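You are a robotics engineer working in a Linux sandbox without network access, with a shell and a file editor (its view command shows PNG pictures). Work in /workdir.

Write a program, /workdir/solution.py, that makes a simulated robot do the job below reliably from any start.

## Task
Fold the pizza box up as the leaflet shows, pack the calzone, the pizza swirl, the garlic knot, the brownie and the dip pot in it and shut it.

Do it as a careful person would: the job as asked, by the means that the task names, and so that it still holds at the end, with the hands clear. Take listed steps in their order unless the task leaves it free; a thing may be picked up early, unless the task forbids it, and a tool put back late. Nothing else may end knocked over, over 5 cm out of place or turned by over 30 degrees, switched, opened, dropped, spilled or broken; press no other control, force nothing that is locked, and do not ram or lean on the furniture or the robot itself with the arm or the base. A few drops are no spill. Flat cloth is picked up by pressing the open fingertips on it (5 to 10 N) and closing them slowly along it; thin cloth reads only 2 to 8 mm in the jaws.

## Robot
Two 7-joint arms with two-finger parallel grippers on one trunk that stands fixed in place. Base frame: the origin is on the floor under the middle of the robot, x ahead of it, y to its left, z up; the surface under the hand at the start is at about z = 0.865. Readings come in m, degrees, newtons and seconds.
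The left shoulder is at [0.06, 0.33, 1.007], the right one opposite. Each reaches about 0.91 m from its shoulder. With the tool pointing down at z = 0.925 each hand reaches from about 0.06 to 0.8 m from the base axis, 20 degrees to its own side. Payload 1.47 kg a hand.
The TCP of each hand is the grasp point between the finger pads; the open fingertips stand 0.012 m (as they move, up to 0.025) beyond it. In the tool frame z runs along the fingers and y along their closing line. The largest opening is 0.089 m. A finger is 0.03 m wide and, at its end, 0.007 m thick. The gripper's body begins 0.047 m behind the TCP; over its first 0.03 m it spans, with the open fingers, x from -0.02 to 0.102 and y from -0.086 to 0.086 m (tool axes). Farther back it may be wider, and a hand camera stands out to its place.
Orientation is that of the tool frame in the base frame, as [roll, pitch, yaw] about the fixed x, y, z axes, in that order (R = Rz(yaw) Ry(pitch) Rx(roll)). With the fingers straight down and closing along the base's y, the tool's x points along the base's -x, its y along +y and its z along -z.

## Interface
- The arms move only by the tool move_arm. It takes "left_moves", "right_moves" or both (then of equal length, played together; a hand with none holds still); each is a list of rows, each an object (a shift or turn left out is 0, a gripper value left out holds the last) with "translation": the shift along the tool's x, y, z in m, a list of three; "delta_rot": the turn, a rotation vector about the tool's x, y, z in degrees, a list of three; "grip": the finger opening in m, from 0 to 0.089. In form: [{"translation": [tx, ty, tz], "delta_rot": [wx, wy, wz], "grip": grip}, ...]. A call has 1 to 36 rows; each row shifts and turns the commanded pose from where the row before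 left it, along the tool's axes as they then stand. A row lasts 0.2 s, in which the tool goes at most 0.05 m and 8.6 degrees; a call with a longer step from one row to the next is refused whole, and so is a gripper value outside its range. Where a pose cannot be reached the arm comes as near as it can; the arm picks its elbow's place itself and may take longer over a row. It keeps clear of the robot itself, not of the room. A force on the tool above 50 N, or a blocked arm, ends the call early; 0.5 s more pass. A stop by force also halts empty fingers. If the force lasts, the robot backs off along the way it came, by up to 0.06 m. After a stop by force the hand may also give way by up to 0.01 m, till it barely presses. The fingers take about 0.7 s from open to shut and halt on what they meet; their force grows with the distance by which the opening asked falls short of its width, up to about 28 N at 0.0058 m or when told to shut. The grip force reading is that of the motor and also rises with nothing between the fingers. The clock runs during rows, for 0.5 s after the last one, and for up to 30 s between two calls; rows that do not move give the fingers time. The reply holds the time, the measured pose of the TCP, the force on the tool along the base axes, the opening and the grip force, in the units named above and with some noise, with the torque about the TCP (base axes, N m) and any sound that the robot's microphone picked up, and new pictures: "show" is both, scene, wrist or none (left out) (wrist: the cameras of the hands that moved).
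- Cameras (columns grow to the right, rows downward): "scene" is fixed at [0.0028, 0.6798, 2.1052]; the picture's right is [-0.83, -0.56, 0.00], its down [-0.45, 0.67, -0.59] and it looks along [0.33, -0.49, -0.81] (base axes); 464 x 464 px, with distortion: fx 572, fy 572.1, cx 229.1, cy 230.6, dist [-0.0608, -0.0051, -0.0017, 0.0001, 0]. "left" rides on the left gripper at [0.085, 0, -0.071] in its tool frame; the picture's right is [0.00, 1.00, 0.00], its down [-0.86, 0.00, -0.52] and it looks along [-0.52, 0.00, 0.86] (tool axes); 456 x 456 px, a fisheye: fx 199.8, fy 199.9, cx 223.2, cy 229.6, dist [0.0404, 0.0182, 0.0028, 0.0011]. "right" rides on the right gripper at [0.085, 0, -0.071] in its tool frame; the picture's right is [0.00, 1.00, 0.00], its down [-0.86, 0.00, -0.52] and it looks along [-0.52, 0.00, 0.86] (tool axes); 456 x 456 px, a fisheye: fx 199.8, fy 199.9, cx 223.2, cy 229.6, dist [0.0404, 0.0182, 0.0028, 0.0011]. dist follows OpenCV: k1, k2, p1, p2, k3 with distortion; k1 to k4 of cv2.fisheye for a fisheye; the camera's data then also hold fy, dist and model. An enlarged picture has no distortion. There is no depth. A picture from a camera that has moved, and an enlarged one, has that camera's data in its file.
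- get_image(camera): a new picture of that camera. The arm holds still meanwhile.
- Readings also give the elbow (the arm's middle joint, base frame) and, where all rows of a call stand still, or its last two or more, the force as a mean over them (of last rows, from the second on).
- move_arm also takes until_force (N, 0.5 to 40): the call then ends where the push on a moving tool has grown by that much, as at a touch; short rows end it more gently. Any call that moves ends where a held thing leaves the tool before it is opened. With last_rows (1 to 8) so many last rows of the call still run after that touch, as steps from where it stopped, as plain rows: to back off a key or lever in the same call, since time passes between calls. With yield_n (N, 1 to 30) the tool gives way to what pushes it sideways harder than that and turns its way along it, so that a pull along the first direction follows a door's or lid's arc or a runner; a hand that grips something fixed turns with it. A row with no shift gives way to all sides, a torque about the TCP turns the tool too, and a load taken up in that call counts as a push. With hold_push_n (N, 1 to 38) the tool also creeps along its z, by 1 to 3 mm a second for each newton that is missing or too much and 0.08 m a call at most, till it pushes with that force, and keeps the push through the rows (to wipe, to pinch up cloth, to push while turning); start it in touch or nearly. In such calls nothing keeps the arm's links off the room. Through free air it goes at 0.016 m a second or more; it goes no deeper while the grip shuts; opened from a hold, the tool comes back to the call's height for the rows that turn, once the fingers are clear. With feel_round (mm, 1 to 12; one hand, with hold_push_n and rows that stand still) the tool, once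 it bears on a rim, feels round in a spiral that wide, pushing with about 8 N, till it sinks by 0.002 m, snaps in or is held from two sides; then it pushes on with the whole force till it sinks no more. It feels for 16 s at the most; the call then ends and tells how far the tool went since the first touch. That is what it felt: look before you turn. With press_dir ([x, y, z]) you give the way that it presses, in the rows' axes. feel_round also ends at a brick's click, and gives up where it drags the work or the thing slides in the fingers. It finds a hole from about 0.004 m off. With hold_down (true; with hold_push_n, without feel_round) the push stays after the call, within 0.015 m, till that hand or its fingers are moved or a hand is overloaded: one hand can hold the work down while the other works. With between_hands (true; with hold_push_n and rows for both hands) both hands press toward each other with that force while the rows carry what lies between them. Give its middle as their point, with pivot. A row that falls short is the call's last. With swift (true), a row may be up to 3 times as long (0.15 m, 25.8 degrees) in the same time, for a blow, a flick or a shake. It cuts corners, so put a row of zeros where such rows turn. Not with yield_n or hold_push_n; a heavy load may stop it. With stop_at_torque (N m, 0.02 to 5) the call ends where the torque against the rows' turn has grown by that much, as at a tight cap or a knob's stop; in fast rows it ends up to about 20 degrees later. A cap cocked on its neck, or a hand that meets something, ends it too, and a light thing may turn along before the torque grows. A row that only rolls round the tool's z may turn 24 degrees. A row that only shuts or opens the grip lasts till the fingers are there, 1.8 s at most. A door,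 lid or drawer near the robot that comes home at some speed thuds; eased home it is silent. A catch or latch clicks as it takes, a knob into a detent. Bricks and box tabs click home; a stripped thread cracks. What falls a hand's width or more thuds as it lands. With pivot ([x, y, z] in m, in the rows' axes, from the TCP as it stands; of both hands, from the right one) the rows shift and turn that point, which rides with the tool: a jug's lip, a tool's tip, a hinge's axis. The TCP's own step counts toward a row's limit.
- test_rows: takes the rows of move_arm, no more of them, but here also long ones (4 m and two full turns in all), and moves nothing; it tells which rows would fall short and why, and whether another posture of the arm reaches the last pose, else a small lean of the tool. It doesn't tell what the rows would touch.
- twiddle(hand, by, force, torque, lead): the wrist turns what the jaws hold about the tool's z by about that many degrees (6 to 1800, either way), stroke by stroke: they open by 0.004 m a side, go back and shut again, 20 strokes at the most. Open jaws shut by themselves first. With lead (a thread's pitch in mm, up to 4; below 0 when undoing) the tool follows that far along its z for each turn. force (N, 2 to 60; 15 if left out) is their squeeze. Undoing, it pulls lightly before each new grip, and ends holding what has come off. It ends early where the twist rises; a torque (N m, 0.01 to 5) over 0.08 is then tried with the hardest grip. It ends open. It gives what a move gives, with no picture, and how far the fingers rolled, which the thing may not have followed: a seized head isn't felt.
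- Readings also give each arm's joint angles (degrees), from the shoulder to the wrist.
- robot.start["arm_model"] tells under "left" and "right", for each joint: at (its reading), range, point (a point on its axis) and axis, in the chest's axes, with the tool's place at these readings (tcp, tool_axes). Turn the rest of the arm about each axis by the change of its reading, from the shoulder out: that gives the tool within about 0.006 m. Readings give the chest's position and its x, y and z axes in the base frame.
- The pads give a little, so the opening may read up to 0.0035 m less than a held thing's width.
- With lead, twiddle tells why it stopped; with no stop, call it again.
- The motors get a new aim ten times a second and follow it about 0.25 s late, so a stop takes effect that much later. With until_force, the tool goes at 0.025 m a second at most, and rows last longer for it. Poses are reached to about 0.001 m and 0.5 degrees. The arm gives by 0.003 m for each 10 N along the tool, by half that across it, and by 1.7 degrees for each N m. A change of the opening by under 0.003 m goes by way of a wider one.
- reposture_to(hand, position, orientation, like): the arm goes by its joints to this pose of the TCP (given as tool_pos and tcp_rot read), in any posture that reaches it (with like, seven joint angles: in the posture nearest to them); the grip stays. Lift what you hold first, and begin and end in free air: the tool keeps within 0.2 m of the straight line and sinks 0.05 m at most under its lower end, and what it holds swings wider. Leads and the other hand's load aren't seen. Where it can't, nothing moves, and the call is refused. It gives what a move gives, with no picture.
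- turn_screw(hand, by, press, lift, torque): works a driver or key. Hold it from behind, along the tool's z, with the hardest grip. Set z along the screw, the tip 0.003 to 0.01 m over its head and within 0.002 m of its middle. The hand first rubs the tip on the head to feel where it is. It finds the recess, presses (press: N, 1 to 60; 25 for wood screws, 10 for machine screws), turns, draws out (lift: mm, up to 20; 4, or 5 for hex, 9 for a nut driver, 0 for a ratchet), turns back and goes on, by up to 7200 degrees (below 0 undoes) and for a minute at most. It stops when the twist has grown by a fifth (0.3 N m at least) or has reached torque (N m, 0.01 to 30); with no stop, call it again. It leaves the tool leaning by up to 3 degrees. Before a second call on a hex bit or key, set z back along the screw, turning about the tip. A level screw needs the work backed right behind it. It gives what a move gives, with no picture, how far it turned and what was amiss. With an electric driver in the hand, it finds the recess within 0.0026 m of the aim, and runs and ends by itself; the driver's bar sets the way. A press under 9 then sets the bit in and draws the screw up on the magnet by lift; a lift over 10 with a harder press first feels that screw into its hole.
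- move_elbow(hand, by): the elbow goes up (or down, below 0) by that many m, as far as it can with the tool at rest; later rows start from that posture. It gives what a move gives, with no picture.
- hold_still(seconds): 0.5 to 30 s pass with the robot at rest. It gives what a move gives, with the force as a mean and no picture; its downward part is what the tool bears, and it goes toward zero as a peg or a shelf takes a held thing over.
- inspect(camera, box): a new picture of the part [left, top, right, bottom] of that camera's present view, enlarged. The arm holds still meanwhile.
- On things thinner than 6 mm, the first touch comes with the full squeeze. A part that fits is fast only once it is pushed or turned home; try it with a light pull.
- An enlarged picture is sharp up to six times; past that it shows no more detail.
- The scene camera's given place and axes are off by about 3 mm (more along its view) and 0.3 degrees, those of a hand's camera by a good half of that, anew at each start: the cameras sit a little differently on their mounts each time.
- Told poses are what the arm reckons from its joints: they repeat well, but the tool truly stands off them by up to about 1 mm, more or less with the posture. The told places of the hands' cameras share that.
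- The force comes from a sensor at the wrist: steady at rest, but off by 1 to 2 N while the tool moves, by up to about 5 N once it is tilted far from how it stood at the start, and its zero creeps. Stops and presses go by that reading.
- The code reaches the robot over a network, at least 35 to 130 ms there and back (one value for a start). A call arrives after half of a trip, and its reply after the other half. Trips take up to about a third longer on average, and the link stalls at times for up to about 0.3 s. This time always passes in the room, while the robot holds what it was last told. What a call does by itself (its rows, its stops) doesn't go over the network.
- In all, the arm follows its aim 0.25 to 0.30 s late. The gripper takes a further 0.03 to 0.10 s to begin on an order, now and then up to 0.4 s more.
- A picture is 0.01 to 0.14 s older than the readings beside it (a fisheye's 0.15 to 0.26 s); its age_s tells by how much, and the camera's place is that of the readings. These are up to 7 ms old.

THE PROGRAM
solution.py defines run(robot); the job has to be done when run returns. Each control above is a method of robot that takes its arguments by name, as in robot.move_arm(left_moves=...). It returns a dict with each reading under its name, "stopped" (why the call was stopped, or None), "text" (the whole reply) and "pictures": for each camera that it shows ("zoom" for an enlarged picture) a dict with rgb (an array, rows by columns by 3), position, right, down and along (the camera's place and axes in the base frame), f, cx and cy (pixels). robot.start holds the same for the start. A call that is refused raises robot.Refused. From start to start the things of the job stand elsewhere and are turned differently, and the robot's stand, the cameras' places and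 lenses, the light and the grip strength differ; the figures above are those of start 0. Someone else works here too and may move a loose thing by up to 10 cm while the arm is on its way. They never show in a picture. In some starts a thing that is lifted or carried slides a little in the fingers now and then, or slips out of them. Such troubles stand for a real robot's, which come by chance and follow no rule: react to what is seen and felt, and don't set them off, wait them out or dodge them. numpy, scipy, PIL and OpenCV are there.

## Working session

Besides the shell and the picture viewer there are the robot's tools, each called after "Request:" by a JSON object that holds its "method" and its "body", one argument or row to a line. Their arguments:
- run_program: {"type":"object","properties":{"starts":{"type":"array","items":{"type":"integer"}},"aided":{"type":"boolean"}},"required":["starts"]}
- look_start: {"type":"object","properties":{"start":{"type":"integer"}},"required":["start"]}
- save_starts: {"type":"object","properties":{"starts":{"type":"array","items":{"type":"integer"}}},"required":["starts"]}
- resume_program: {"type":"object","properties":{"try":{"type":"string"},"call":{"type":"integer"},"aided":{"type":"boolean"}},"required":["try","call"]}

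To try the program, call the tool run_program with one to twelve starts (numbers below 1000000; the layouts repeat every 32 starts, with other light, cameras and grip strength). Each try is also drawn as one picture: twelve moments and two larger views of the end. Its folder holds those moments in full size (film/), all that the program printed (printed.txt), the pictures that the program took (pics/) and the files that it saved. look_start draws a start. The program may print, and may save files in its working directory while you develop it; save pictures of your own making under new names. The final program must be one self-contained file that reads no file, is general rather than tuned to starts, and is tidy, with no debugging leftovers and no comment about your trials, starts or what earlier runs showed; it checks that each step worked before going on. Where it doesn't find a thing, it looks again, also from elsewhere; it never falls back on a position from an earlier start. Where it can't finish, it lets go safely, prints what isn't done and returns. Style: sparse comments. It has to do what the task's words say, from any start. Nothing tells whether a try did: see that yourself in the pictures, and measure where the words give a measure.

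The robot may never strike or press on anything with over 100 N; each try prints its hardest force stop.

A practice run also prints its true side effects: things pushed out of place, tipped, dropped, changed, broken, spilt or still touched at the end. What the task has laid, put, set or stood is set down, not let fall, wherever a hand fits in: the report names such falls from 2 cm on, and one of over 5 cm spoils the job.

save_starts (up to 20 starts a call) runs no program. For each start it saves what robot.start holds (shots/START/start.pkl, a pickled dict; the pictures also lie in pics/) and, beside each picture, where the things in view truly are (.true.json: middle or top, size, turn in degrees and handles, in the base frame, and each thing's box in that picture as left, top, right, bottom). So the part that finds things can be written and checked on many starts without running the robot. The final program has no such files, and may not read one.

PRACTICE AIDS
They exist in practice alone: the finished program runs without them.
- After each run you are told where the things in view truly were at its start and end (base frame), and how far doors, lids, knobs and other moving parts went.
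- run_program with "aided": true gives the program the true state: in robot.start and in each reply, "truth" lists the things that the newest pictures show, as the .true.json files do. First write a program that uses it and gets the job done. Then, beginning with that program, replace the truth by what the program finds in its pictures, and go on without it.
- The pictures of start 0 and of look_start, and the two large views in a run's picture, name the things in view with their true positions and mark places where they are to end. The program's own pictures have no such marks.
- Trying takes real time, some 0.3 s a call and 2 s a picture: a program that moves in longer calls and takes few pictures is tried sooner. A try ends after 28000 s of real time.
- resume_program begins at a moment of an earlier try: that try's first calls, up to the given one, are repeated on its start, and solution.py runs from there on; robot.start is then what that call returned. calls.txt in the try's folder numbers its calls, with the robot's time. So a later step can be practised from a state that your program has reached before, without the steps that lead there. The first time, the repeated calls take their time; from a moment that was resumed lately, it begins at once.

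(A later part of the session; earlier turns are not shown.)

Request:
{"method": "run_program", "body": {
  "starts": [5,31,12,30,20,0,18,23],
  "aided": true
}}

```text
start 5: the program ran to its end; ended at 274 s after 99 calls; force stops 0; side effects: none; picture: runs/042_start5/film.png
truly, at the start (base frame, m): pizza box middle [0.434, -0.132, 0.866], turned -77.0 degrees; calzone middle [0.344, 0.267, 0.888], turned 5.0 degrees; pizza box inside top [0.436, -0.132, 0.868], turned -77.0 degrees; pizza swirl middle [0.387, 0.114, 0.886], turned -85.0 degrees; garlic knot middle [0.305, 0.115, 0.888], turned -85.0 degrees; brownie middle [0.304, 0.193, 0.887], turned -85.0 degrees; dip pot middle [0.386, 0.194, 0.888], turned -85.0 degrees; serving board middle [0.344, 0.193, 0.871], turned -89.0 degrees; pizza box left side middle [0.409, -0.025, 0.866], turned to 0.0 degrees (shut 90.0, open 0.0); slice of bread middle [0.595, 0.29, 0.893], turned -80.0 degrees; pizza box left front ear middle [0.295, -0.052, 0.866], turned to -0.0 degrees (shut 90.0, open 0.0); pizza box front wall middle [0.322, -0.159, 0.866], turned to -0.0 degrees (shut 90.0, open 0.0); pizza box wall top middle [0.295, -0.165, 0.866], turned to -0.0 degrees (shut 90.0, open 0.0); pizza box inner wall middle [0.269, -0.171, 0.866], turned to 0.0 degrees (shut 90.0, open 0.0); pizza box left back ear middle [0.521, 0.001, 0.866], turned to 0.0 degrees (shut 90.0, open 0.0); pizza box back wall middle [0.547, -0.106, 0.866], turned to -0.0 degrees (shut 90.0, open 0.0)
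truly, at the end (base frame, m): pizza box middle [0.435, -0.122, 0.866], turned -91.0 degrees; calzone middle [0.344, 0.267, 0.888], turned 5.0 degrees; pizza box inside top [0.436, -0.123, 0.868], turned -91.0 degrees; pizza swirl middle [0.387, 0.114, 0.886], turned -85.0 degrees; garlic knot middle [0.305, 0.115, 0.888], turned -85.0 degrees; brownie middle [0.304, 0.193, 0.887], turned -85.0 degrees; dip pot middle [0.386, 0.194, 0.888], turned -85.0 degrees; pizza box right side middle [0.433, -0.208, 0.891], turned to 91.4 degrees (shut 90.0, open 0.0); pizza box left side middle [0.436, -0.037, 0.891], turned to 91.8 degrees (shut 90.0, open 0.0); pizza box right back ear middle [0.523, -0.183, 0.89], turned to 87.0 degrees (shut 90.0, open 0.0); pizza box left back ear middle [0.524, -0.065, 0.89], turned to 88.9 degrees (shut 90.0, open 0.0); pizza box right front ear middle [0.343, -0.178, 0.89], turned to 84.6 degrees (shut 90.0, open 0.0); pizza box left front ear middle [0.345, -0.065, 0.89], turned to 86.3 degrees (shut 90.0, open 0.0); pizza box back wall middle [0.55, -0.124, 0.866], turned to 0.0 degrees (shut 90.0, open 0.0); pizza box front wall middle [0.319, -0.121, 0.867], turned to 0.0 degrees (shut 90.0, open 0.0); pizza box wall top middle [0.291, -0.121, 0.867], turned to 10.2 degrees (shut 90.0, open 0.0)
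truly, parts that move: pizza box left side turns from 90 (shut) to 0 (open) degrees: 0 at the start, 0 to 157.5 on the way, 91.8 at the end; pizza box left front ear turns from 90 (shut) to 0 (open) degrees: -0 at the start, -67.9 to 156.9 on the way, 86.3 at the end; pizza box front wall turns from 90 (shut) to 0 (open) degrees: -0 at the start, -0 to 0.1 on the way, 0 at the end; pizza box wall top turns from 90 (shut) to 0 (open) degrees: -0 at the start, -0 to 10.2 on the way, 10.2 at the end; pizza box inner wall turns from 90 (shut) to 0 (open) degrees: 0 at the start, -1.6 to 0 on the way, -1.5 at the end; pizza box left back ear turns from 90 (shut) to 0 (open) degrees: 0 at the start, -67.8 to 154.7 on the way, 88.9 at the end; pizza box back wall turns from 90 (shut) to 0 (open) degrees: -0 at the start, -0 to 0.3 on the way, 0 at the end; pizza box right side turns from 90 (shut) to 0 (open) degrees: 0 at the start, 0 to 158.3 on the way, 91.4 at the end

start 31: the program ran to its end; ended at 424 s after 146 calls; force stops 0; side effects: none; picture: runs/042_start31/film.png
truly, at the start (base frame, m): pizza box middle [0.53, -0.027, 0.866], turned -82.0 degrees; calzone middle [0.441, 0.408, 0.888], turned -7.0 degrees; pizza box inside top [0.532, -0.027, 0.868], turned -82.0 degrees; pizza swirl middle [0.453, 0.25, 0.886], turned -97.0 degrees; garlic knot middle [0.373, 0.267, 0.888], turned -97.0 degrees; brownie middle [0.388, 0.344, 0.887], turned -97.0 degrees; dip pot middle [0.468, 0.328, 0.888], turned -97.0 degrees; pizza box wall top middle [0.389, -0.047, 0.866], turned to -0.0 degrees (shut 90.0, open 0.0); pizza box front wall middle [0.416, -0.043, 0.866], turned to -0.0 degrees (shut 90.0, open 0.0); pizza box inner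 wall middle [0.362, -0.051, 0.866], turned to 0.0 degrees (shut 90.0, open 0.0); pizza box left front ear middle [0.399, 0.066, 0.866], turned to -0.0 degrees (shut 90.0, open 0.0); serving board middle [0.427, 0.336, 0.871], turned -101.0 degrees; pizza box right front ear middle [0.429, -0.153, 0.866], turned to -0.0 degrees (shut 90.0, open 0.0); pizza box left side middle [0.515, 0.082, 0.866], turned to 0.0 degrees (shut 90.0, open 0.0); pizza box right side middle [0.546, -0.137, 0.866], turned to 0.0 degrees (shut 90.0, open 0.0); pizza box back wall middle [0.645, -0.011, 0.866], turned to -0.0 degrees (shut 90.0, open 0.0)
truly, at the end (base frame, m): pizza box middle [0.487, -0.121, 0.866], turned -91.0 degrees; calzone middle [0.441, 0.408, 0.888], turned -7.0 degrees; pizza box inside top [0.489, -0.121, 0.868], turned -91.0 degrees; pizza swirl middle [0.453, 0.25, 0.886], turned -97.0 degrees; garlic knot middle [0.373, 0.267, 0.888], turned -97.0 degrees; brownie middle [0.388, 0.344, 0.887], turned -97.0 degrees; dip pot middle [0.468, 0.328, 0.888], turned -97.0 degrees; pizza box left side middle [0.489, -0.035, 0.891], turned to 91.3 degrees (shut 90.0, open 0.0); pizza box right side middle [0.485, -0.207, 0.891], turned to 90.7 degrees (shut 90.0, open 0.0); pizza box left back ear middle [0.577, -0.065, 0.89], turned to 88.9 degrees (shut 90.0, open 0.0); pizza box right back ear middle [0.574, -0.183, 0.89], turned to 88.4 degrees (shut 90.0, open 0.0); pizza box wall top middle [0.398, -0.119, 0.915], turned to 85.6 degrees (shut 90.0, open 0.0); pizza box right lid wing middle [0.692, -0.209, 0.944], turned to 87.8 degrees (shut 90.0, open 0.0); pizza box left lid wing middle [0.696, -0.044, 0.944], turned to 88.3 degrees (shut 90.0, open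 0.0); pizza box inner wall middle [0.402, -0.119, 0.891], turned to 93.5 degrees (shut 90.0, open 0.0); pizza box front wall middle [0.395, -0.119, 0.891], turned to 89.4 degrees (shut 90.0, open 0.0)
truly, parts that move: pizza box wall top turns from 90 (shut) to 0 (open) degrees: -0 at the start, -0 to 85.6 on the way, 85.6 at the end; pizza box front wall turns from 90 (shut) to 0 (open) degrees: -0 at the start, -0 to 90.4 on the way, 89.4 at the end; pizza box inner wall turns from 90 (shut) to 0 (open) degrees: 0 at the start, 0 to 110.2 on the way, 93.5 at the end; pizza box left front ear turns from 90 (shut) to 0 (open) degrees: -0 at the start, -69.2 to 157.5 on the way, 89.6 at the end; pizza box right front ear turns from 90 (shut) to 0 (open) degrees: -0 at the start, -68.6 to 156.4 on the way, 89.6 at the end; pizza box left side turns from 90 (shut) to 0 (open) degrees: 0 at the start, 0 to 157.9 on the way, 91.3 at the end; pizza box right side turns from 90 (shut) to 0 (open) degrees: 0 at the start, 0 to 157.7 on the way, 90.7 at the end; pizza box back wall turns from 90 (shut) to 0 (open) degrees: -0 at the start, -0.5 to 86.7 on the way, 26.8 at the end

start 12: the program ran to its end; ended at 350 s after 122 calls; force stops 0; side effects: none; picture: runs/042_start12/film.png
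truly, at the start (base frame, m): pizza box middle [0.551, -0.32, 0.866], turned -75.0 degrees; calzone middle [0.5, 0.07, 0.888], turned 19.0 degrees; pizza box inside top [0.552, -0.32, 0.868], turned -75.0 degrees; pizza swirl middle [0.58, -0.068, 0.886], turned -71.0 degrees; garlic knot middle [0.501, -0.088, 0.888], turned -71.0 degrees; brownie middle [0.48, -0.012, 0.887], turned -71.0 degrees; dip pot middle [0.56, 0.009, 0.888], turned -71.0 degrees; serving board middle [0.519, -0.002, 0.871], turned -75.0 degrees; pizza box left front ear middle [0.409, -0.243, 0.866], turned to -0.0 degrees (shut 90.0, open 0.0); pizza box inner wall middle [0.386, -0.363, 0.866], turned to -0.0 degrees (shut 90.0, open 0.0); pizza box wall top middle [0.412, -0.356, 0.866], turned to -0.0 degrees (shut 90.0, open 0.0); pizza box front wall middle [0.439, -0.349, 0.866], turned to -0.0 degrees (shut 90.0, open 0.0); pizza box left side middle [0.523, -0.213, 0.866], turned to 0.0 degrees (shut 90.0, open 0.0); pizza box right front ear middle [0.465, -0.457, 0.866], turned to -0.0 degrees (shut 90.0, open 0.0); slice of bread middle [0.745, 0.09, 0.893], turned -80.0 degrees
truly, at the end (base frame, m): pizza box middle [0.418, -0.242, 0.867], turned -89.0 degrees; calzone middle [0.5, 0.07, 0.888], turned 19.0 degrees; pizza box inside top [0.42, -0.242, 0.868], turned -89.0 degrees; pizza swirl middle [0.58, -0.068, 0.886], turned -71.0 degrees; garlic knot middle [0.5, -0.087, 0.888], turned -71.0 degrees; brownie middle [0.48, -0.012, 0.887], turned -71.0 degrees; dip pot middle [0.559, 0.009, 0.888], turned -71.0 degrees; pizza box left back ear middle [0.509, -0.181, 0.89], turned to 83.0 degrees (shut 90.0, open 0.0); pizza box right back ear middle [0.508,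 -0.3, 0.89], turned to 88.2 degrees (shut 90.0, open 0.0); pizza box left side middle [0.417, -0.156, 0.891], turned to 90.7 degrees (shut 90.0, open 0.0); pizza box right side middle [0.419, -0.328, 0.891], turned to 90.8 degrees (shut 90.0, open 0.0); pizza box right lid wing middle [0.649, -0.322, 0.885], turned to 87.9 degrees (shut 90.0, open 0.0); pizza box back wall middle [0.534, -0.24, 0.867], turned to -0.1 degrees (shut 90.0, open 0.0); pizza box left lid wing middle [0.647, -0.138, 0.867], turned to 0.4 degrees (shut 90.0, open 0.0); serving board middle [0.519, -0.002, 0.871], turned -75.0 degrees; pizza box lid middle [0.645, -0.239, 0.867], turned to 0.1 degrees (shut 90.0, open 0.0)
truly, parts that move: pizza box left front ear turns from 90 (shut) to 0 (open) degrees: -0 at the start, -59 to 158.3 on the way, 89.6 at the end; pizza box inner wall turns from 90 (shut) to 0 (open) degrees: -0 at the start, -0 to 108.9 on the way, 97.9 at the end; pizza box wall top turns from 90 (shut) to 0 (open) degrees: -0 at the start, -0 to 96.9 on the way, 81.1 at the end; pizza box front wall turns from 90 (shut) to 0 (open) degrees: -0 at the start, -0.1 to 90.5 on the way, 89.5 at the end; pizza box left side turns from 90 (shut) to 0 (open) degrees: 0 at the start, 0 to 154.9 on the way, 90.7 at the end; pizza box right front ear turns from 90 (shut) to 0 (open) degrees: -0 at the start, -68.7 to 156.6 on the way, 89.6 at the end; pizza box right side turns from 90 (shut) to 0 (open) degrees: 0 at the start, 0 to 157.8 on the way, 90.8 at the end; pizza box right back ear turns from 90 (shut) to 0 (open) degrees: 0 at the start, -68.7 to 153.8 on the way, 88.2 at the end

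start 30: the program ran to its end; ended at 313 s after 110 calls; force stops 0; side effects: none; picture: runs/042_start30/film.png
truly, at the start (base frame, m): pizza box middle [0.592, -0.263, 0.866], turned -110.0 degrees; calzone middle [0.591, 0.225, 0.888], turned -16.0 degrees; pizza box inside top [0.594, -0.264, 0.868], turned -110.0 degrees; pizza swirl middle [0.577, 0.066, 0.886], turned -106.0 degrees; garlic knot middle [0.5, 0.097, 0.888], turned -106.0 degrees; brownie middle [0.528, 0.17, 0.887], turned -106.0 degrees; dip pot middle [0.605, 0.141, 0.888], turned -106.0 degrees; pizza box inner wall middle [0.433, -0.205, 0.866], turned to -0.0 degrees (shut 90.0, open 0.0); serving board middle [0.565, 0.156, 0.871], turned -110.0 degrees; pizza box wall top middle [0.458, -0.214, 0.866], turned to -0.0 degrees (shut 90.0, open 0.0); pizza box front wall middle [0.484, -0.224, 0.866], turned to -0.0 degrees (shut 90.0, open 0.0); pizza box left front ear middle [0.52, -0.119, 0.866], turned to -0.0 degrees (shut 90.0, open 0.0); pizza box right front ear middle [0.444, -0.327, 0.866], turned to -0.0 degrees (shut 90.0, open 0.0); pizza box left side middle [0.631, -0.16, 0.866], turned to 0.0 degrees (shut 90.0, open 0.0); pizza box right side middle [0.554, -0.367, 0.866], turned to 0.0 degrees (shut 90.0, open 0.0)
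truly, at the end (base frame, m): pizza box middle [0.457, -0.17, 0.867], turned -90.0 degrees; calzone middle [0.591, 0.225, 0.888], turned -16.0 degrees; pizza box inside top [0.459, -0.17, 0.868], turned -90.0 degrees; pizza swirl middle [0.577, 0.066, 0.886], turned -106.0 degrees; garlic knot middle [0.5, 0.097, 0.888], turned -106.0 degrees; brownie middle [0.528, 0.17, 0.887], turned -106.0 degrees; dip pot middle [0.605, 0.141, 0.888], turned -106.0 degrees; pizza box left back ear middle [0.548, -0.111, 0.89], turned to 86.9 degrees (shut 90.0, open 0.0); pizza box right back ear middle [0.546, -0.23, 0.89], turned to 88.1 degrees (shut 90.0, open 0.0); pizza box left side middle [0.458, -0.083, 0.891], turned to 90.4 degrees (shut 90.0, open 0.0); pizza box right side middle [0.457, -0.256, 0.891], turned to 90.7 degrees (shut 90.0, open 0.0); pizza box back wall middle [0.573, -0.171, 0.867], turned to -0.1 degrees (shut 90.0, open 0.0); pizza box left lid wing middle [0.688, -0.071, 0.867], turned to 0.6 degrees (shut 90.0, open 0.0); pizza box right lid wing middle [0.686, -0.272, 0.867], turned to 0.2 degrees (shut 90.0, open 0.0); pizza box lid middle [0.684, -0.172, 0.866], turned to 0.1 degrees (shut 90.0, open 0.0); pizza box wall top middle [0.369, -0.169, 0.915], turned to 88.6 degrees (shut 90.0, open 0.0)
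truly, parts that move: pizza box inner wall turns from 90 (shut) to 0 (open) degrees: -0 at the start, -0 to 109.7 on the way, 90.6 at the end; pizza box wall top turns from 90 (shut) to 0 (open) degrees: -0 at the start, -0 to 97.3 on the way, 88.6 at the end; pizza box front wall turns from 90 (shut) to 0 (open) degrees: -0 at the start, -0.2 to 90.5 on the way, 89.4 at the end; pizza box left front ear turns from 90 (shut) to 0 (open) degrees: -0 at the start, -69.6 to 158 on the way, 89.6 at the end; pizza box right front ear turns from 90 (shut) to 0 (open) degrees: -0 at the start, -68.3 to 157.5 on the way, 89.6 at the end; pizza box left side turns from 90 (shut) to 0 (open) degrees: 0 at the start, 0 to 158.1 on the way, 90.4 at the end; pizza box right side turns from 90 (shut) to 0 (open) degrees: 0 at the start, 0 to 157.6 on the way, 90.7 at the end; pizza box left back ear turns from 90 (shut) to 0 (open) degrees: 0 at the start, -69.6 to 151.4 on the way, 86.9 at the end

start 20: the program ran to its end; ended at 272 s after 99 calls; force stops 0; side effects: none; picture: runs/042_start20/film.png
truly, at the start (base frame, m): pizza box middle [0.366, -0.21, 0.866], turned -99.0 degrees; calzone middle [0.386, -0.01, 0.888], turned -178.0 degrees; pizza box inside top [0.368, -0.21, 0.868], turned -99.0 degrees; pizza swirl middle [0.349, 0.144, 0.886], turned 92.0 degrees; garlic knot middle [0.43, 0.14, 0.888], turned 92.0 degrees; brownie middle [0.428, 0.062, 0.887], turned 92.0 degrees; dip pot middle [0.346, 0.064, 0.888], turned 92.0 degrees; pizza box left side middle [0.383, -0.101, 0.866], turned to 0.0 degrees (shut 90.0, open 0.0); serving board middle [0.388, 0.063, 0.871], turned 88.0 degrees; pizza box left front ear middle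 [0.267, -0.083, 0.866], turned to -0.0 degrees (shut 90.0, open 0.0); pizza box left back ear middle [0.497, -0.118, 0.866], turned to 0.0 degrees (shut 90.0, open 0.0); pizza box front wall middle [0.252, -0.193, 0.866], turned to -0.0 degrees (shut 90.0, open 0.0); pizza box back wall middle [0.481, -0.228, 0.866], turned to -0.0 degrees (shut 90.0, open 0.0); pizza box wall top middle [0.225, -0.188, 0.866], turned to -0.0 degrees (shut 90.0, open 0.0); pizza box inner wall middle [0.198, -0.184, 0.866], turned to -0.0 degrees (shut 90.0, open 0.0); pizza box right side middle [0.35, -0.32, 0.866], turned to 0.0 degrees (shut 90.0, open 0.0)
truly, at the end (base frame, m): pizza box middle [0.434, -0.178, 0.866], turned -91.0 degrees; calzone middle [0.386, -0.01, 0.888], turned -178.0 degrees; pizza box inside top [0.436, -0.178, 0.868], turned -91.0 degrees; pizza swirl middle [0.349, 0.144, 0.886], turned 92.0 degrees; garlic knot middle [0.43, 0.14, 0.888], turned 92.0 degrees; brownie middle [0.428, 0.062, 0.887], turned 92.0 degrees; dip pot middle [0.346, 0.064, 0.888], turned 92.0 degrees; pizza box left side middle [0.436, -0.091, 0.891], turned to 90.7 degrees (shut 90.0, open 0.0); pizza box right side middle [0.433, -0.263, 0.891], turned to 91.9 degrees (shut 90.0, open 0.0); pizza box left back ear middle [0.524, -0.12, 0.89], turned to 88.0 degrees (shut 90.0, open 0.0); pizza box right back ear middle [0.521, -0.238, 0.89], turned to 90.4 degrees (shut 90.0, open 0.0); pizza box left front ear middle [0.345, -0.119, 0.89], turned to 85.6 degrees (shut 90.0, open 0.0); pizza box right front ear middle [0.344, -0.232, 0.89], turned to 88.6 degrees (shut 90.0, open 0.0); serving board middle [0.388, 0.063, 0.871], turned 88.0 degrees; pizza box back wall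 middle [0.55, -0.18, 0.867], turned to 0.0 degrees (shut 90.0, open 0.0); slice of bread middle [0.595, 0.09, 0.893], turned -80.0 degrees
truly, parts that move: pizza box left side turns from 90 (shut) to 0 (open) degrees: 0 at the start, 0 to 158 on the way, 90.7 at the end; pizza box left front ear turns from 90 (shut) to 0 (open) degrees: -0 at the start, -69.3 to 156.2 on the way, 85.6 at the end; pizza box left back ear turns from 90 (shut) to 0 (open) degrees: 0 at the start, -69.3 to 152.8 on the way, 88 at the end; pizza box front wall turns from 90 (shut) to 0 (open) degrees: -0 at the start, -0 to 0.6 on the way, 0.5 at the end; pizza box back wall turns from 90 (shut) to 0 (open) degrees: -0 at the start, -0.4 to 0.2 on the way, 0 at the end; pizza box wall top turns from 90 (shut) to 0 (open) degrees: -0 at the start, -0 to 1.3 on the way, 1.2 at the end; pizza box inner wall turns from 90 (shut) to 0 (open) degrees: -0 at the start, -0 to 1.4 on the way, 1.3 at the end; pizza box right side turns from 90 (shut) to 0 (open) degrees: 0 at the start, 0 to 158.1 on the way, 91.9 at the end

start 0: the program ran to its end; ended at 305 s after 110 calls; force stops 0; side effects: none; picture: runs/042_start0/film.png
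truly, at the start (base frame, m): pizza box middle [0.454, -0.167, 0.866], turned -86.0 degrees; calzone middle [0.4, 0.377, 0.888], turned 11.0 degrees; pizza box inside top [0.456, -0.167, 0.868], turned -86.0 degrees; pizza swirl middle [0.459, 0.229, 0.886], turned -79.0 degrees; garlic knot middle [0.377, 0.221, 0.888], turned -79.0 degrees; brownie middle [0.368, 0.299, 0.887], turned -79.0 degrees; dip pot middle [0.45, 0.308, 0.888], turned -79.0 degrees; serving board middle [0.408, 0.303, 0.871], turned -83.0 degrees; pizza box left side middle [0.446, -0.056, 0.866], turned to 0.0 degrees (shut 90.0, open 0.0); pizza box left front ear middle [0.329, -0.065, 0.866], turned to -0.0 degrees (shut 90.0, open 0.0); pizza box front wall middle [0.339, -0.175, 0.866], turned to -0.0 degrees (shut 90.0, open 0.0); pizza box wall top middle [0.311, -0.177, 0.866], turned to -0.0 degrees (shut 90.0, open 0.0); pizza box inner wall middle [0.285, -0.179, 0.866], turned to -0.0 degrees (shut 90.0, open 0.0); pizza box left back ear middle [0.561, -0.048, 0.866], turned to 0.0 degrees (shut 90.0, open 0.0); pizza box back wall middle [0.57, -0.159, 0.866], turned to -0.0 degrees (shut 90.0, open 0.0); slice of bread middle [0.645, 0.24, 0.893], turned -80.0 degrees
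truly, at the end (base frame, m): pizza box middle [0.424, -0.174, 0.867], turned -89.0 degrees; calzone middle [0.4, 0.377, 0.888], turned 11.0 degrees; pizza box inside top [0.426, -0.174, 0.868], turned -89.0 degrees; pizza swirl middle [0.459, 0.229, 0.886], turned -79.0 degrees; garlic knot middle [0.377, 0.221, 0.888], turned -79.0 degrees; brownie middle [0.368, 0.299, 0.887], turned -79.0 degrees; dip pot middle [0.45, 0.308, 0.888], turned -79.0 degrees; pizza box left back ear middle [0.513, -0.113, 0.89], turned to 86.6 degrees (shut 90.0, open 0.0); pizza box right back ear middle [0.513, -0.232, 0.89], turned to 89.2 degrees (shut 90.0, open 0.0); pizza box left side middle [0.423, -0.087, 0.891], turned to 90.2 degrees (shut 90.0, open 0.0); pizza box right side middle [0.425, -0.26, 0.891], turned to 91.5 degrees (shut 90.0, open 0.0); pizza box back wall middle [0.54, -0.172, 0.867], turned to -0.0 degrees (shut 90.0, open 0.0); pizza box left lid wing middle [0.652, -0.07, 0.867], turned to 0.4 degrees (shut 90.0, open 0.0); pizza box right lid wing middle [0.655, -0.272, 0.867], turned to 0.1 degrees (shut 90.0, open 0.0); pizza box lid middle [0.65, -0.171, 0.866], turned to 0.0 degrees (shut 90.0, open 0.0); pizza box wall top middle [0.335, -0.175, 0.915], turned to 82.3 degrees (shut 90.0, open 0.0)
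truly, parts that move: pizza box left side turns from 90 (shut) to 0 (open) degrees: 0 at the start, 0 to 157.8 on the way, 90.2 at the end; pizza box left front ear turns from 90 (shut) to 0 (open) degrees: -0 at the start, -68.8 to 155.3 on the way, 89.6 at the end; pizza box front wall turns from 90 (shut) to 0 (open) degrees: -0 at the start, -0 to 90.5 on the way, 89.5 at the end; pizza box wall top turns from 90 (shut) to 0 (open) degrees: -0 at the start, -0 to 97.1 on the way, 82.3 at the end; pizza box inner wall turns from 90 (shut) to 0 (open) degrees: -0 at the start, -0 to 109.5 on the way, 96.8 at the end; pizza box left back ear turns from 90 (shut) to 0 (open) degrees: 0 at the start, -68.8 to 151.9 on the way, 86.6 at the end; pizza box back wall turns from 90 (shut) to 0 (open) degrees: -0 at the start, -0.2 to 0.3 on the way, -0 at the end; pizza box right side turns from 90 (shut) to 0 (open) degrees: 0 at the start, 0 to 157.8 on the way, 91.5 at the end

start 18: the program ran to its end; ended at 342 s after 123 calls; force stops 0; side effects: none; picture: runs/042_start18/film.png
truly, at the start (base frame, m): pizza box middle [0.428, -0.23, 0.866], turned -85.0 degrees; calzone middle [0.391, 0.132, 0.888], turned -153.0 degrees; pizza box inside top [0.43, -0.23, 0.868], turned -85.0 degrees; pizza swirl middle [0.293, 0.257, 0.886], turned 117.0 degrees; garlic knot middle [0.369, 0.287, 0.888], turned 117.0 degrees; brownie middle [0.4, 0.216, 0.887], turned 117.0 degrees; dip pot middle [0.324, 0.184, 0.888], turned 117.0 degrees; serving board middle [0.363, 0.2, 0.871], turned 113.0 degrees; pizza box left side middle [0.418, -0.12, 0.866], turned to 0.0 degrees (shut 90.0, open 0.0); pizza box left front ear middle [0.301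, -0.131, 0.866], turned to -0.0 degrees (shut 90.0, open 0.0); pizza box front wall middle [0.313, -0.241, 0.866], turned to -0.0 degrees (shut 90.0, open 0.0); pizza box wall top middle [0.285, -0.243, 0.866], turned to -0.0 degrees (shut 90.0, open 0.0); pizza box left back ear middle [0.533, -0.11, 0.866], turned to 0.0 degrees (shut 90.0, open 0.0); pizza box inner wall middle [0.258, -0.245, 0.866], turned to -0.0 degrees (shut 90.0, open 0.0); pizza box back wall middle [0.543, -0.22, 0.866], turned to -0.0 degrees (shut 90.0, open 0.0); pizza box right side middle [0.438, -0.341, 0.866], turned to 0.0 degrees (shut 90.0, open 0.0)
truly, at the end (base frame, m): pizza box middle [0.423, -0.176, 0.867], turned -90.0 degrees; calzone middle [0.391, 0.132, 0.888], turned -153.0 degrees; pizza box inside top [0.425, -0.176, 0.868], turned -90.0 degrees; pizza swirl middle [0.293, 0.257, 0.886], turned 117.0 degrees; garlic knot middle [0.369, 0.287, 0.888], turned 117.0 degrees; brownie middle [0.4, 0.216, 0.887], turned 117.0 degrees; dip pot middle [0.324, 0.184, 0.888], turned 117.0 degrees; pizza box left back ear middle [0.512, -0.116, 0.89], turned to 87.7 degrees (shut 90.0, open 0.0); pizza box right back ear middle [0.512, -0.234, 0.89], turned to 88.6 degrees (shut 90.0, open 0.0); pizza box left side middle [0.423, -0.089, 0.891], turned to 90.2 degrees (shut 90.0, open 0.0); pizza box right side middle [0.423, -0.261, 0.891], turned to 91.5 degrees (shut 90.0, open 0.0); pizza box back wall middle [0.539, -0.175, 0.867], turned to -0.0 degrees (shut 90.0, open 0.0); pizza box left lid wing middle [0.652, -0.074, 0.867], turned to 0.5 degrees (shut 90.0, open 0.0); pizza box right lid wing middle [0.653, -0.276, 0.867], turned to 0.1 degrees (shut 90.0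, open 0.0); pizza box lid middle [0.65, -0.175, 0.866], turned to 0.0 degrees (shut 90.0, open 0.0); pizza box wall top middle [0.335, -0.176, 0.915], turned to 82.3 degrees (shut 90.0, open 0.0)
truly, parts that move: pizza box left side turns from 90 (shut) to 0 (open) degrees: 0 at the start, 0 to 158.1 on the way, 90.2 at the end; pizza box left front ear turns from 90 (shut) to 0 (open) degrees: -0 at the start, -69.8 to 156.6 on the way, 89.6 at the end; pizza box front wall turns from 90 (shut) to 0 (open) degrees: -0 at the start, -0 to 90.5 on the way, 89.5 at the end; pizza box wall top turns from 90 (shut) to 0 (open) degrees: -0 at the start, -0 to 82.3 on the way, 82.3 at the end; pizza box left back ear turns from 90 (shut) to 0 (open) degrees: 0 at the start, -69.8 to 152.5 on the way, 87.7 at the end; pizza box inner wall turns from 90 (shut) to 0 (open) degrees: -0 at the start, -1.6 to 109.8 on the way, 96.8 at the end; pizza box back wall turns from 90 (shut) to 0 (open) degrees: -0 at the start, -0.1 to 0.3 on the way, -0 at the end; pizza box right side turns from 90 (shut) to 0 (open) degrees: 0 at the start, 0 to 157.9 on the way, 91.5 at the end

start 23: the program ran to its end; ended at 349 s after 122 calls; force stops 0; side effects: none; picture: runs/042_start23/film.png
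truly, at the start (base frame, m): pizza box middle [0.561, -0.266, 0.866], turned -105.0 degrees; calzone middle [0.495, 0.188, 0.888], turned 22.0 degrees; pizza box inside top [0.562, -0.266, 0.868], turned -105.0 degrees; pizza swirl middle [0.583, 0.055, 0.886], turned -68.0 degrees; garlic knot middle [0.505, 0.031, 0.888], turned -68.0 degrees; brownie middle [0.48, 0.105, 0.887], turned -68.0 degrees; dip pot middle [0.558, 0.131, 0.888], turned -68.0 degrees; pizza box inner wall middle [0.396, -0.222, 0.866], turned to -0.0 degrees (shut 90.0, open 0.0); pizza box wall top middle [0.422, -0.229, 0.866], turned to -0.0 degrees (shut 90.0, open 0.0); pizza box front wall middle [0.449, -0.236, 0.866], turned to -0.0 degrees (shut 90.0, open 0.0); pizza box left front ear middle [0.475, -0.129, 0.866], turned to -0.0 degrees (shut 90.0, open 0.0); pizza box right front ear middle [0.419, -0.342, 0.866], turned to -0.0 degrees (shut 90.0, open 0.0); serving board middle [0.518, 0.118, 0.871], turned -72.0 degrees; pizza box left side middle [0.589, -0.159, 0.866], turned to 0.0 degrees (shut 90.0, open 0.0); pizza box right side middle [0.532, -0.373, 0.866], turned to 0.0 degrees (shut 90.0, open 0.0)
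truly, at the end (base frame, m): pizza box middle [0.421, -0.215, 0.867], turned -91.0 degrees; calzone middle [0.495, 0.188, 0.888], turned 22.0 degrees; pizza box inside top [0.423, -0.215, 0.868], turned -91.0 degrees; pizza swirl middle [0.583, 0.055, 0.886], turned -68.0 degrees; garlic knot middle [0.505, 0.031, 0.888], turned -68.0 degrees; brownie middle [0.48, 0.105, 0.887], turned -68.0 degrees; dip pot middle [0.558, 0.131, 0.888], turned -68.0 degrees; pizza box left back ear middle [0.511, -0.158, 0.891], turned to 89.9 degrees (shut 90.0, open 0.0); pizza box right back ear middle [0.51, -0.277, 0.89], turned to 85.7 degrees (shut 90.0, open 0.0); pizza box left side middle [0.424, -0.129, 0.891], turned to 90.0 degrees (shut 90.0, open 0.0); pizza box right side middle [0.419, -0.302, 0.891], turned to 90.7 degrees (shut 90.0, open 0.0); pizza box right lid wing middle [0.649, -0.303, 0.885], turned to 89.5 degrees (shut 90.0, open 0.0); pizza box back wall middle [0.537, -0.218, 0.867], turned to -0.1 degrees (shut 90.0, open 0.0); pizza box left lid wing middle [0.653, -0.121, 0.867], turned to 0.4 degrees (shut 90.0, open 0.0); pizza box lid middle [0.648, -0.221, 0.866], turned to 0.1 degrees (shut 90.0, open 0.0); pizza box wall top middle [0.333, -0.213, 0.915], turned to 81.9 degrees (shut 90.0, open 0.0)
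truly, parts that move: pizza box inner wall turns from 90 (shut) to 0 (open) degrees: -0 at the start, -0 to 109.9 on the way, 97.2 at the end; pizza box wall top turns from 90 (shut) to 0 (open) degrees: -0 at the start, -0 to 81.9 on the way, 81.9 at the end; pizza box front wall turns from 90 (shut) to 0 (open) degrees: -0 at the start, -0 to 90.5 on the way, 89.5 at the end; pizza box left front ear turns from 90 (shut) to 0 (open) degrees: -0 at the start, -54.7 to 154 on the way, 89.6 at the end; pizza box right front ear turns from 90 (shut) to 0 (open) degrees: -0 at the start, -73 to 156.7 on the way, 89.6 at the end; pizza box left side turns from 90 (shut) to 0 (open) degrees: 0 at the start, 0 to 153.6 on the way, 90 at the end; pizza box right side turns from 90 (shut) to 0 (open) degrees: 0 at the start, 0 to 159.1 on the way, 90.7 at the end; pizza box left back ear turns from 90 (shut) to 0 (open) degrees: 0 at the start, -54.7 to 155.4 on the way, 89.9 at the end
```

```bash
cd /workdir; for s in 5 20 0 18; do echo "--- $s"; grep -v ^STATE runs/042_start$s/log.txt | awk '/^== 7/{p=1} p' | cut -c1-190 | sed -E 's/ (Ls|Rs|LB|RB)[0-9]+//g' | head -19; done
```

```text
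--- 5
== 7 roll the front wall over
#74 t202 L(-218,13,8)a(270,-10,16)F(0,0,0)g0 R(60,-35,11)a(-270,0,-22)F(0,0,0)g0 LF86 box(2,0,0)
#75 t203 R(58,-36,8)a(-270,-1,-22)F(1,2,20)g0 LF86 box(2,0,0)
#76 t210 L(-134,13,70)a(270,-10,16)F(0,0,0)g0 LF86 RF85 box(2,-1,0)
#77 t215 L(-58,18,51)a(270,0,12)F(0,0,0)g0 LF86 RF85 box(2,-1,0)
#78 t223 L(-89,18,16)a(270,0,10)F(0,0,0)g9 LF87 RF85 box(2,-1,0)
#79 t225 L(-88,18,16)a(270,0,10)F(0,0,1)g3 LF89 RF85 box(2,-1,0)
#80 t229 L(-86,18,61)a(270,0,8)F(0,0,0)g0 LF87 RF85 box(2,-1,0)
#81 t231 L(-86,18,42)a(270,0,8)F(0,0,1)g0 LF87 RF85 box(2,-1,0)
#82 t232 L(-86,18,71)a(270,0,8)F(0,0,0)g0 LF86 RF85 box(2,-1,0)
#83 t233 R(53,-38,18)a(-270,0,-22)F(0,-1,0)g0 LF86 RF85 box(0,-1,0)
#84 t235 L(21,115,166)a(270,0,4)F(0,-1,0)g0 R(21,-115,165)a(-270,0,-4)F(0,0,0)g0 LF86 RF85 box(0,-1,0)
LOOK 86 [ 432.4 -120.4   -0.1] m0.69 err [-1.6  0.6 -0.1] fw0/0 wt-2/0 iw4/0
   CHECK FAILED
== 7 roll the front wall over
#87 t239 L(-218,13,9)a(270,-10,16)F(-1,0,1)g0 R(60,-35,12)a(-270,0,-22)F(0,0,0)g0 LF86 box(2,-1,0)
#88 t241 R(59,-36,8)a(-270,-1,-22)F(-3,2,22)g0 LF86 box(2,-1,0)
#89 t248 L(-134,13,70)a(270,-10,16)F(-1,0,0)g0 LF86 RF85 wt10 iw-2 box(5,-2,-1)
#90 t252 L(-58,18,52)a(269,0,12)F(0,0,0)g0 LF86 RF85 wt10 box(5,-2,-1)
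--- 20
== 7 roll the front wall over
#74 t201 L(-218,12,10)a(269,-10,16)F(0,0,0)g0 R(58,-36,11)a(-270,0,-22)F(0,0,0)g0 LF86 box(0,1,-1)
#75 t202 R(58,-36,8)a(-270,-1,-22)F(1,3,21)g0 LF86 box(0,1,-1)
#76 t210 L(-134,13,71)a(269,-10,16)F(0,0,0)g0 LF86 RF89 box(0,1,-1)
#77 t214 L(-58,18,52)a(270,0,12)F(0,0,0)g0 LF86 RF89 box(0,1,-1)
#78 t222 L(-89,18,16)a(270,0,10)F(0,0,0)g10 LF86 RF89 box(0,1,-1)
#79 t224 L(-88,18,16)a(270,0,10)F(0,0,1)g3 LF90 RF89 box(0,1,-1)
#80 t228 L(-86,18,61)a(270,0,8)F(0,0,0)g0 LF86 RF89 box(0,1,-1)
#81 t230 L(-87,18,42)a(270,0,8)F(0,-2,2)g0 LF86 RF89 box(0,1,-1)
#82 t232 L(-86,18,70)a(270,0,8)F(0,0,0)g0 LF85 RF89 box(0,1,-1)
#83 t233 R(51,-38,17)a(-270,0,-22)F(0,0,0)g0 LF85 RF89 box(-2,0,-1)
#84 t235 L(20,115,165)a(269,0,4)F(0,0,0)g0 R(21,-116,166)a(-271,0,-4)F(0,0,0)g0 LF85 RF89 box(-2,0,-1)
LOOK 86 [ 434.4 -178.    -0.7] m0.66 err [-0.6 -1.   0.3] fw2/0 wt-2/-0 iw-2/-0
   CHECK FAILED
== 7 roll the front wall over
#87 t239 L(-218,12,10)a(270,-9,16)F(0,0,0)g0 R(61,-36,12)a(-271,0,-22)F(0,0,0)g0 LF85 box(1,1,0)
#88 t241 R(59,-36,8)a(-271,-1,-22)F(0,2,20)g0 LF85 box(1,1,0)
#89 t248 L(-134,13,71)a(269,-10,16)F(0,0,0)g0 LF85 RF89 wt1 iw1 box(3,1,0)
#90 t252 L(-58,18,52)a(269,0,12)F(0,0,0)g0 LF85 RF89 wt1 box(3,1,0)
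--- 0
== 7 roll the front wall over
#74 t198 L(-218,11,8)a(270,-10,16)F(0,0,1)g0 R(61,-36,11)a(-270,1,-22)F(0,0,0)g0 LF85 box(0,1,0)
#75 t200 R(59,-36,7)a(-269,0,-22)F(0,2,21)g0 LF85 box(0,1,0)
#76 t207 L(-135,13,70)a(270,-10,16)F(-2,0,1)g0 LF88 RF89 fw63 wt8 iw7 box(1,1,0)
#77 t211 L(-58,16,55)a(271,0,12)F(-2,-1,4)g0 LF90 RF90 fw90 wt78 iw11 box(1,1,0)
#78 t215 L(-76,18,36)a(270,4,10)F(0,0,3)g40 LF90 RF90 fw89 wt97 iw26 box(1,1,0) !! stopped in row 18 (left hand): the held thing left the tool
#79 t222 L(-88,18,13)a(270,0,10)F(2,-2,1)g9 LF90 RF90 fw90 wt71 iw110 box(1,1,0)
#80 t226 L(-86,18,59)a(270,0,8)F(0,0,1)g0 LF90 RF90 fw90 wt78 iw101 box(1,1,0)
#81 t228 L(-85,17,54)a(270,0,8)F(0,0,1)g0 LF90 RF90 fw90 wt82 iw97 box(1,1,0) !! touch heard: click, click | 
#82 t229 L(-87,18,70)a(270,0,8)F(0,0,0)g0 LF90 RF90 fw90 wt82 iw97 box(1,1,0)
#83 t230 R(54,-37,17)a(-269,0,-22)F(0,0,0)g0 LF90 RF90 fw90 wt82 iw97 box(-1,0,0)
#84 t232 L(20,116,164)a(270,0,4)F(0,0,0)g0 R(20,-115,166)a(-270,0,-4)F(0,0,0)g0 LF90 RF90 fw90 wt82 iw97 box(-1,0,0)
LOOK 86 [ 433.1 -177.2    0.1] m0.60 err [-1.9 -0.2  0.1] fw96/90 wt54/82 iw46/97
== 8 crease the right wing
#87 t236 L(199,37,9)a(270,0,22)F(0,0,0)g0 R(214,-145,20)a(-270,-6,0)F(0,0,0)g0 box(2,0,0)
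#88 t238 L(199,37,8)a(270,-2,23)F(4,-1,18)g0 box(2,0,0)
#89 t239 R(215,-145,6)a(-270,-6,0)F(0,0,0)g0 box(2,0,0)
#90 t241 R(214,-145,-1)a(-270,-6,0)F(0,0,0)g0 box(2,0,0) !! touch 
#91 t247 R(216,-113,26)a(-270,-6,0)F(0,0,0)g0 box(2,1,0)
--- 18
== 7 roll the front wall over
#74 t199 L(-218,13,9)a(270,-10,16)F(0,1,0)g0 R(59,-36,13)a(-270,0,-22)F(0,0,1)g0 LF86 box(0,1,0)
#75 t200 R(58,-36,8)a(-269,-1,-22)F(1,2,20)g0 LF86 box(0,1,0)
#76 t207 L(-134,14,70)a(270,-10,16)F(0,0,0)g0 LF86 RF87 wt12 iw-2 box(3,1,0)
#77 t211 L(-58,18,51)a(270,0,12)F(0,0,0)g0 LF86 RF87 wt12 box(3,1,0)
#78 t220 L(-89,18,16)a(270,0,10)F(0,0,0)g9 LF86 RF87 wt12 iw-2 box(3,1,0)
#79 t221 L(-88,18,15)a(270,0,10)F(2,-1,0)g3 LF87 RF87 wt12 iw-2 box(3,1,0)
#80 t226 L(-86,19,60)a(270,0,8)F(0,0,0)g0 LF86 RF87 wt12 iw-2 box(3,1,0)
#81 t227 L(-86,19,42)a(270,0,8)F(0,-1,1)g0 LF86 RF87 wt12 iw-2 box(3,1,0)
#82 t229 L(-86,18,71)a(270,0,8)F(0,0,0)g0 LF86 RF87 wt12 iw-2 box(3,1,0)
#83 t230 R(52,-37,18)a(-270,0,-22)F(0,0,1)g0 LF86 RF87 wt12 iw-2 box(0,0,0)
#84 t232 L(21,115,166)a(270,0,4)F(0,0,0)g0 R(21,-116,165)a(-270,0,-4)F(0,0,0)g0 LF86 RF87 wt12 box(0,0,0)
LOOK 86 [ 435.4 -178.5   -0.1] m0.69 err [ 0.4 -0.5 -0.1] fw-1/0 wt-2/12 iw18/-2
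   CHECK FAILED
== 7 roll the front wall over
#87 t236 L(-218,13,10)a(270,-10,16)F(0,1,0)g0 R(60,-36,12)a(-270,0,-22)F(0,0,0)g0 LF86 wt12 iw-2 box(0,0,0)
#88 t237 R(59,-37,8)a(-270,-1,-22)F(-2,2,21)g0 LF86 wt12 iw-2 box(0,0,0)
#89 t244 L(-136,13,72)a(270,-10,16)F(-3,0,1)g0 LF86 RF88 fw36 wt50 iw12 box(2,0,0)
#90 t248 L(-57,19,55)a(270,0,12)F(-2,0,4)g0 LF90 RF90 fw90 wt80 iw10 box(2,0,0)
```

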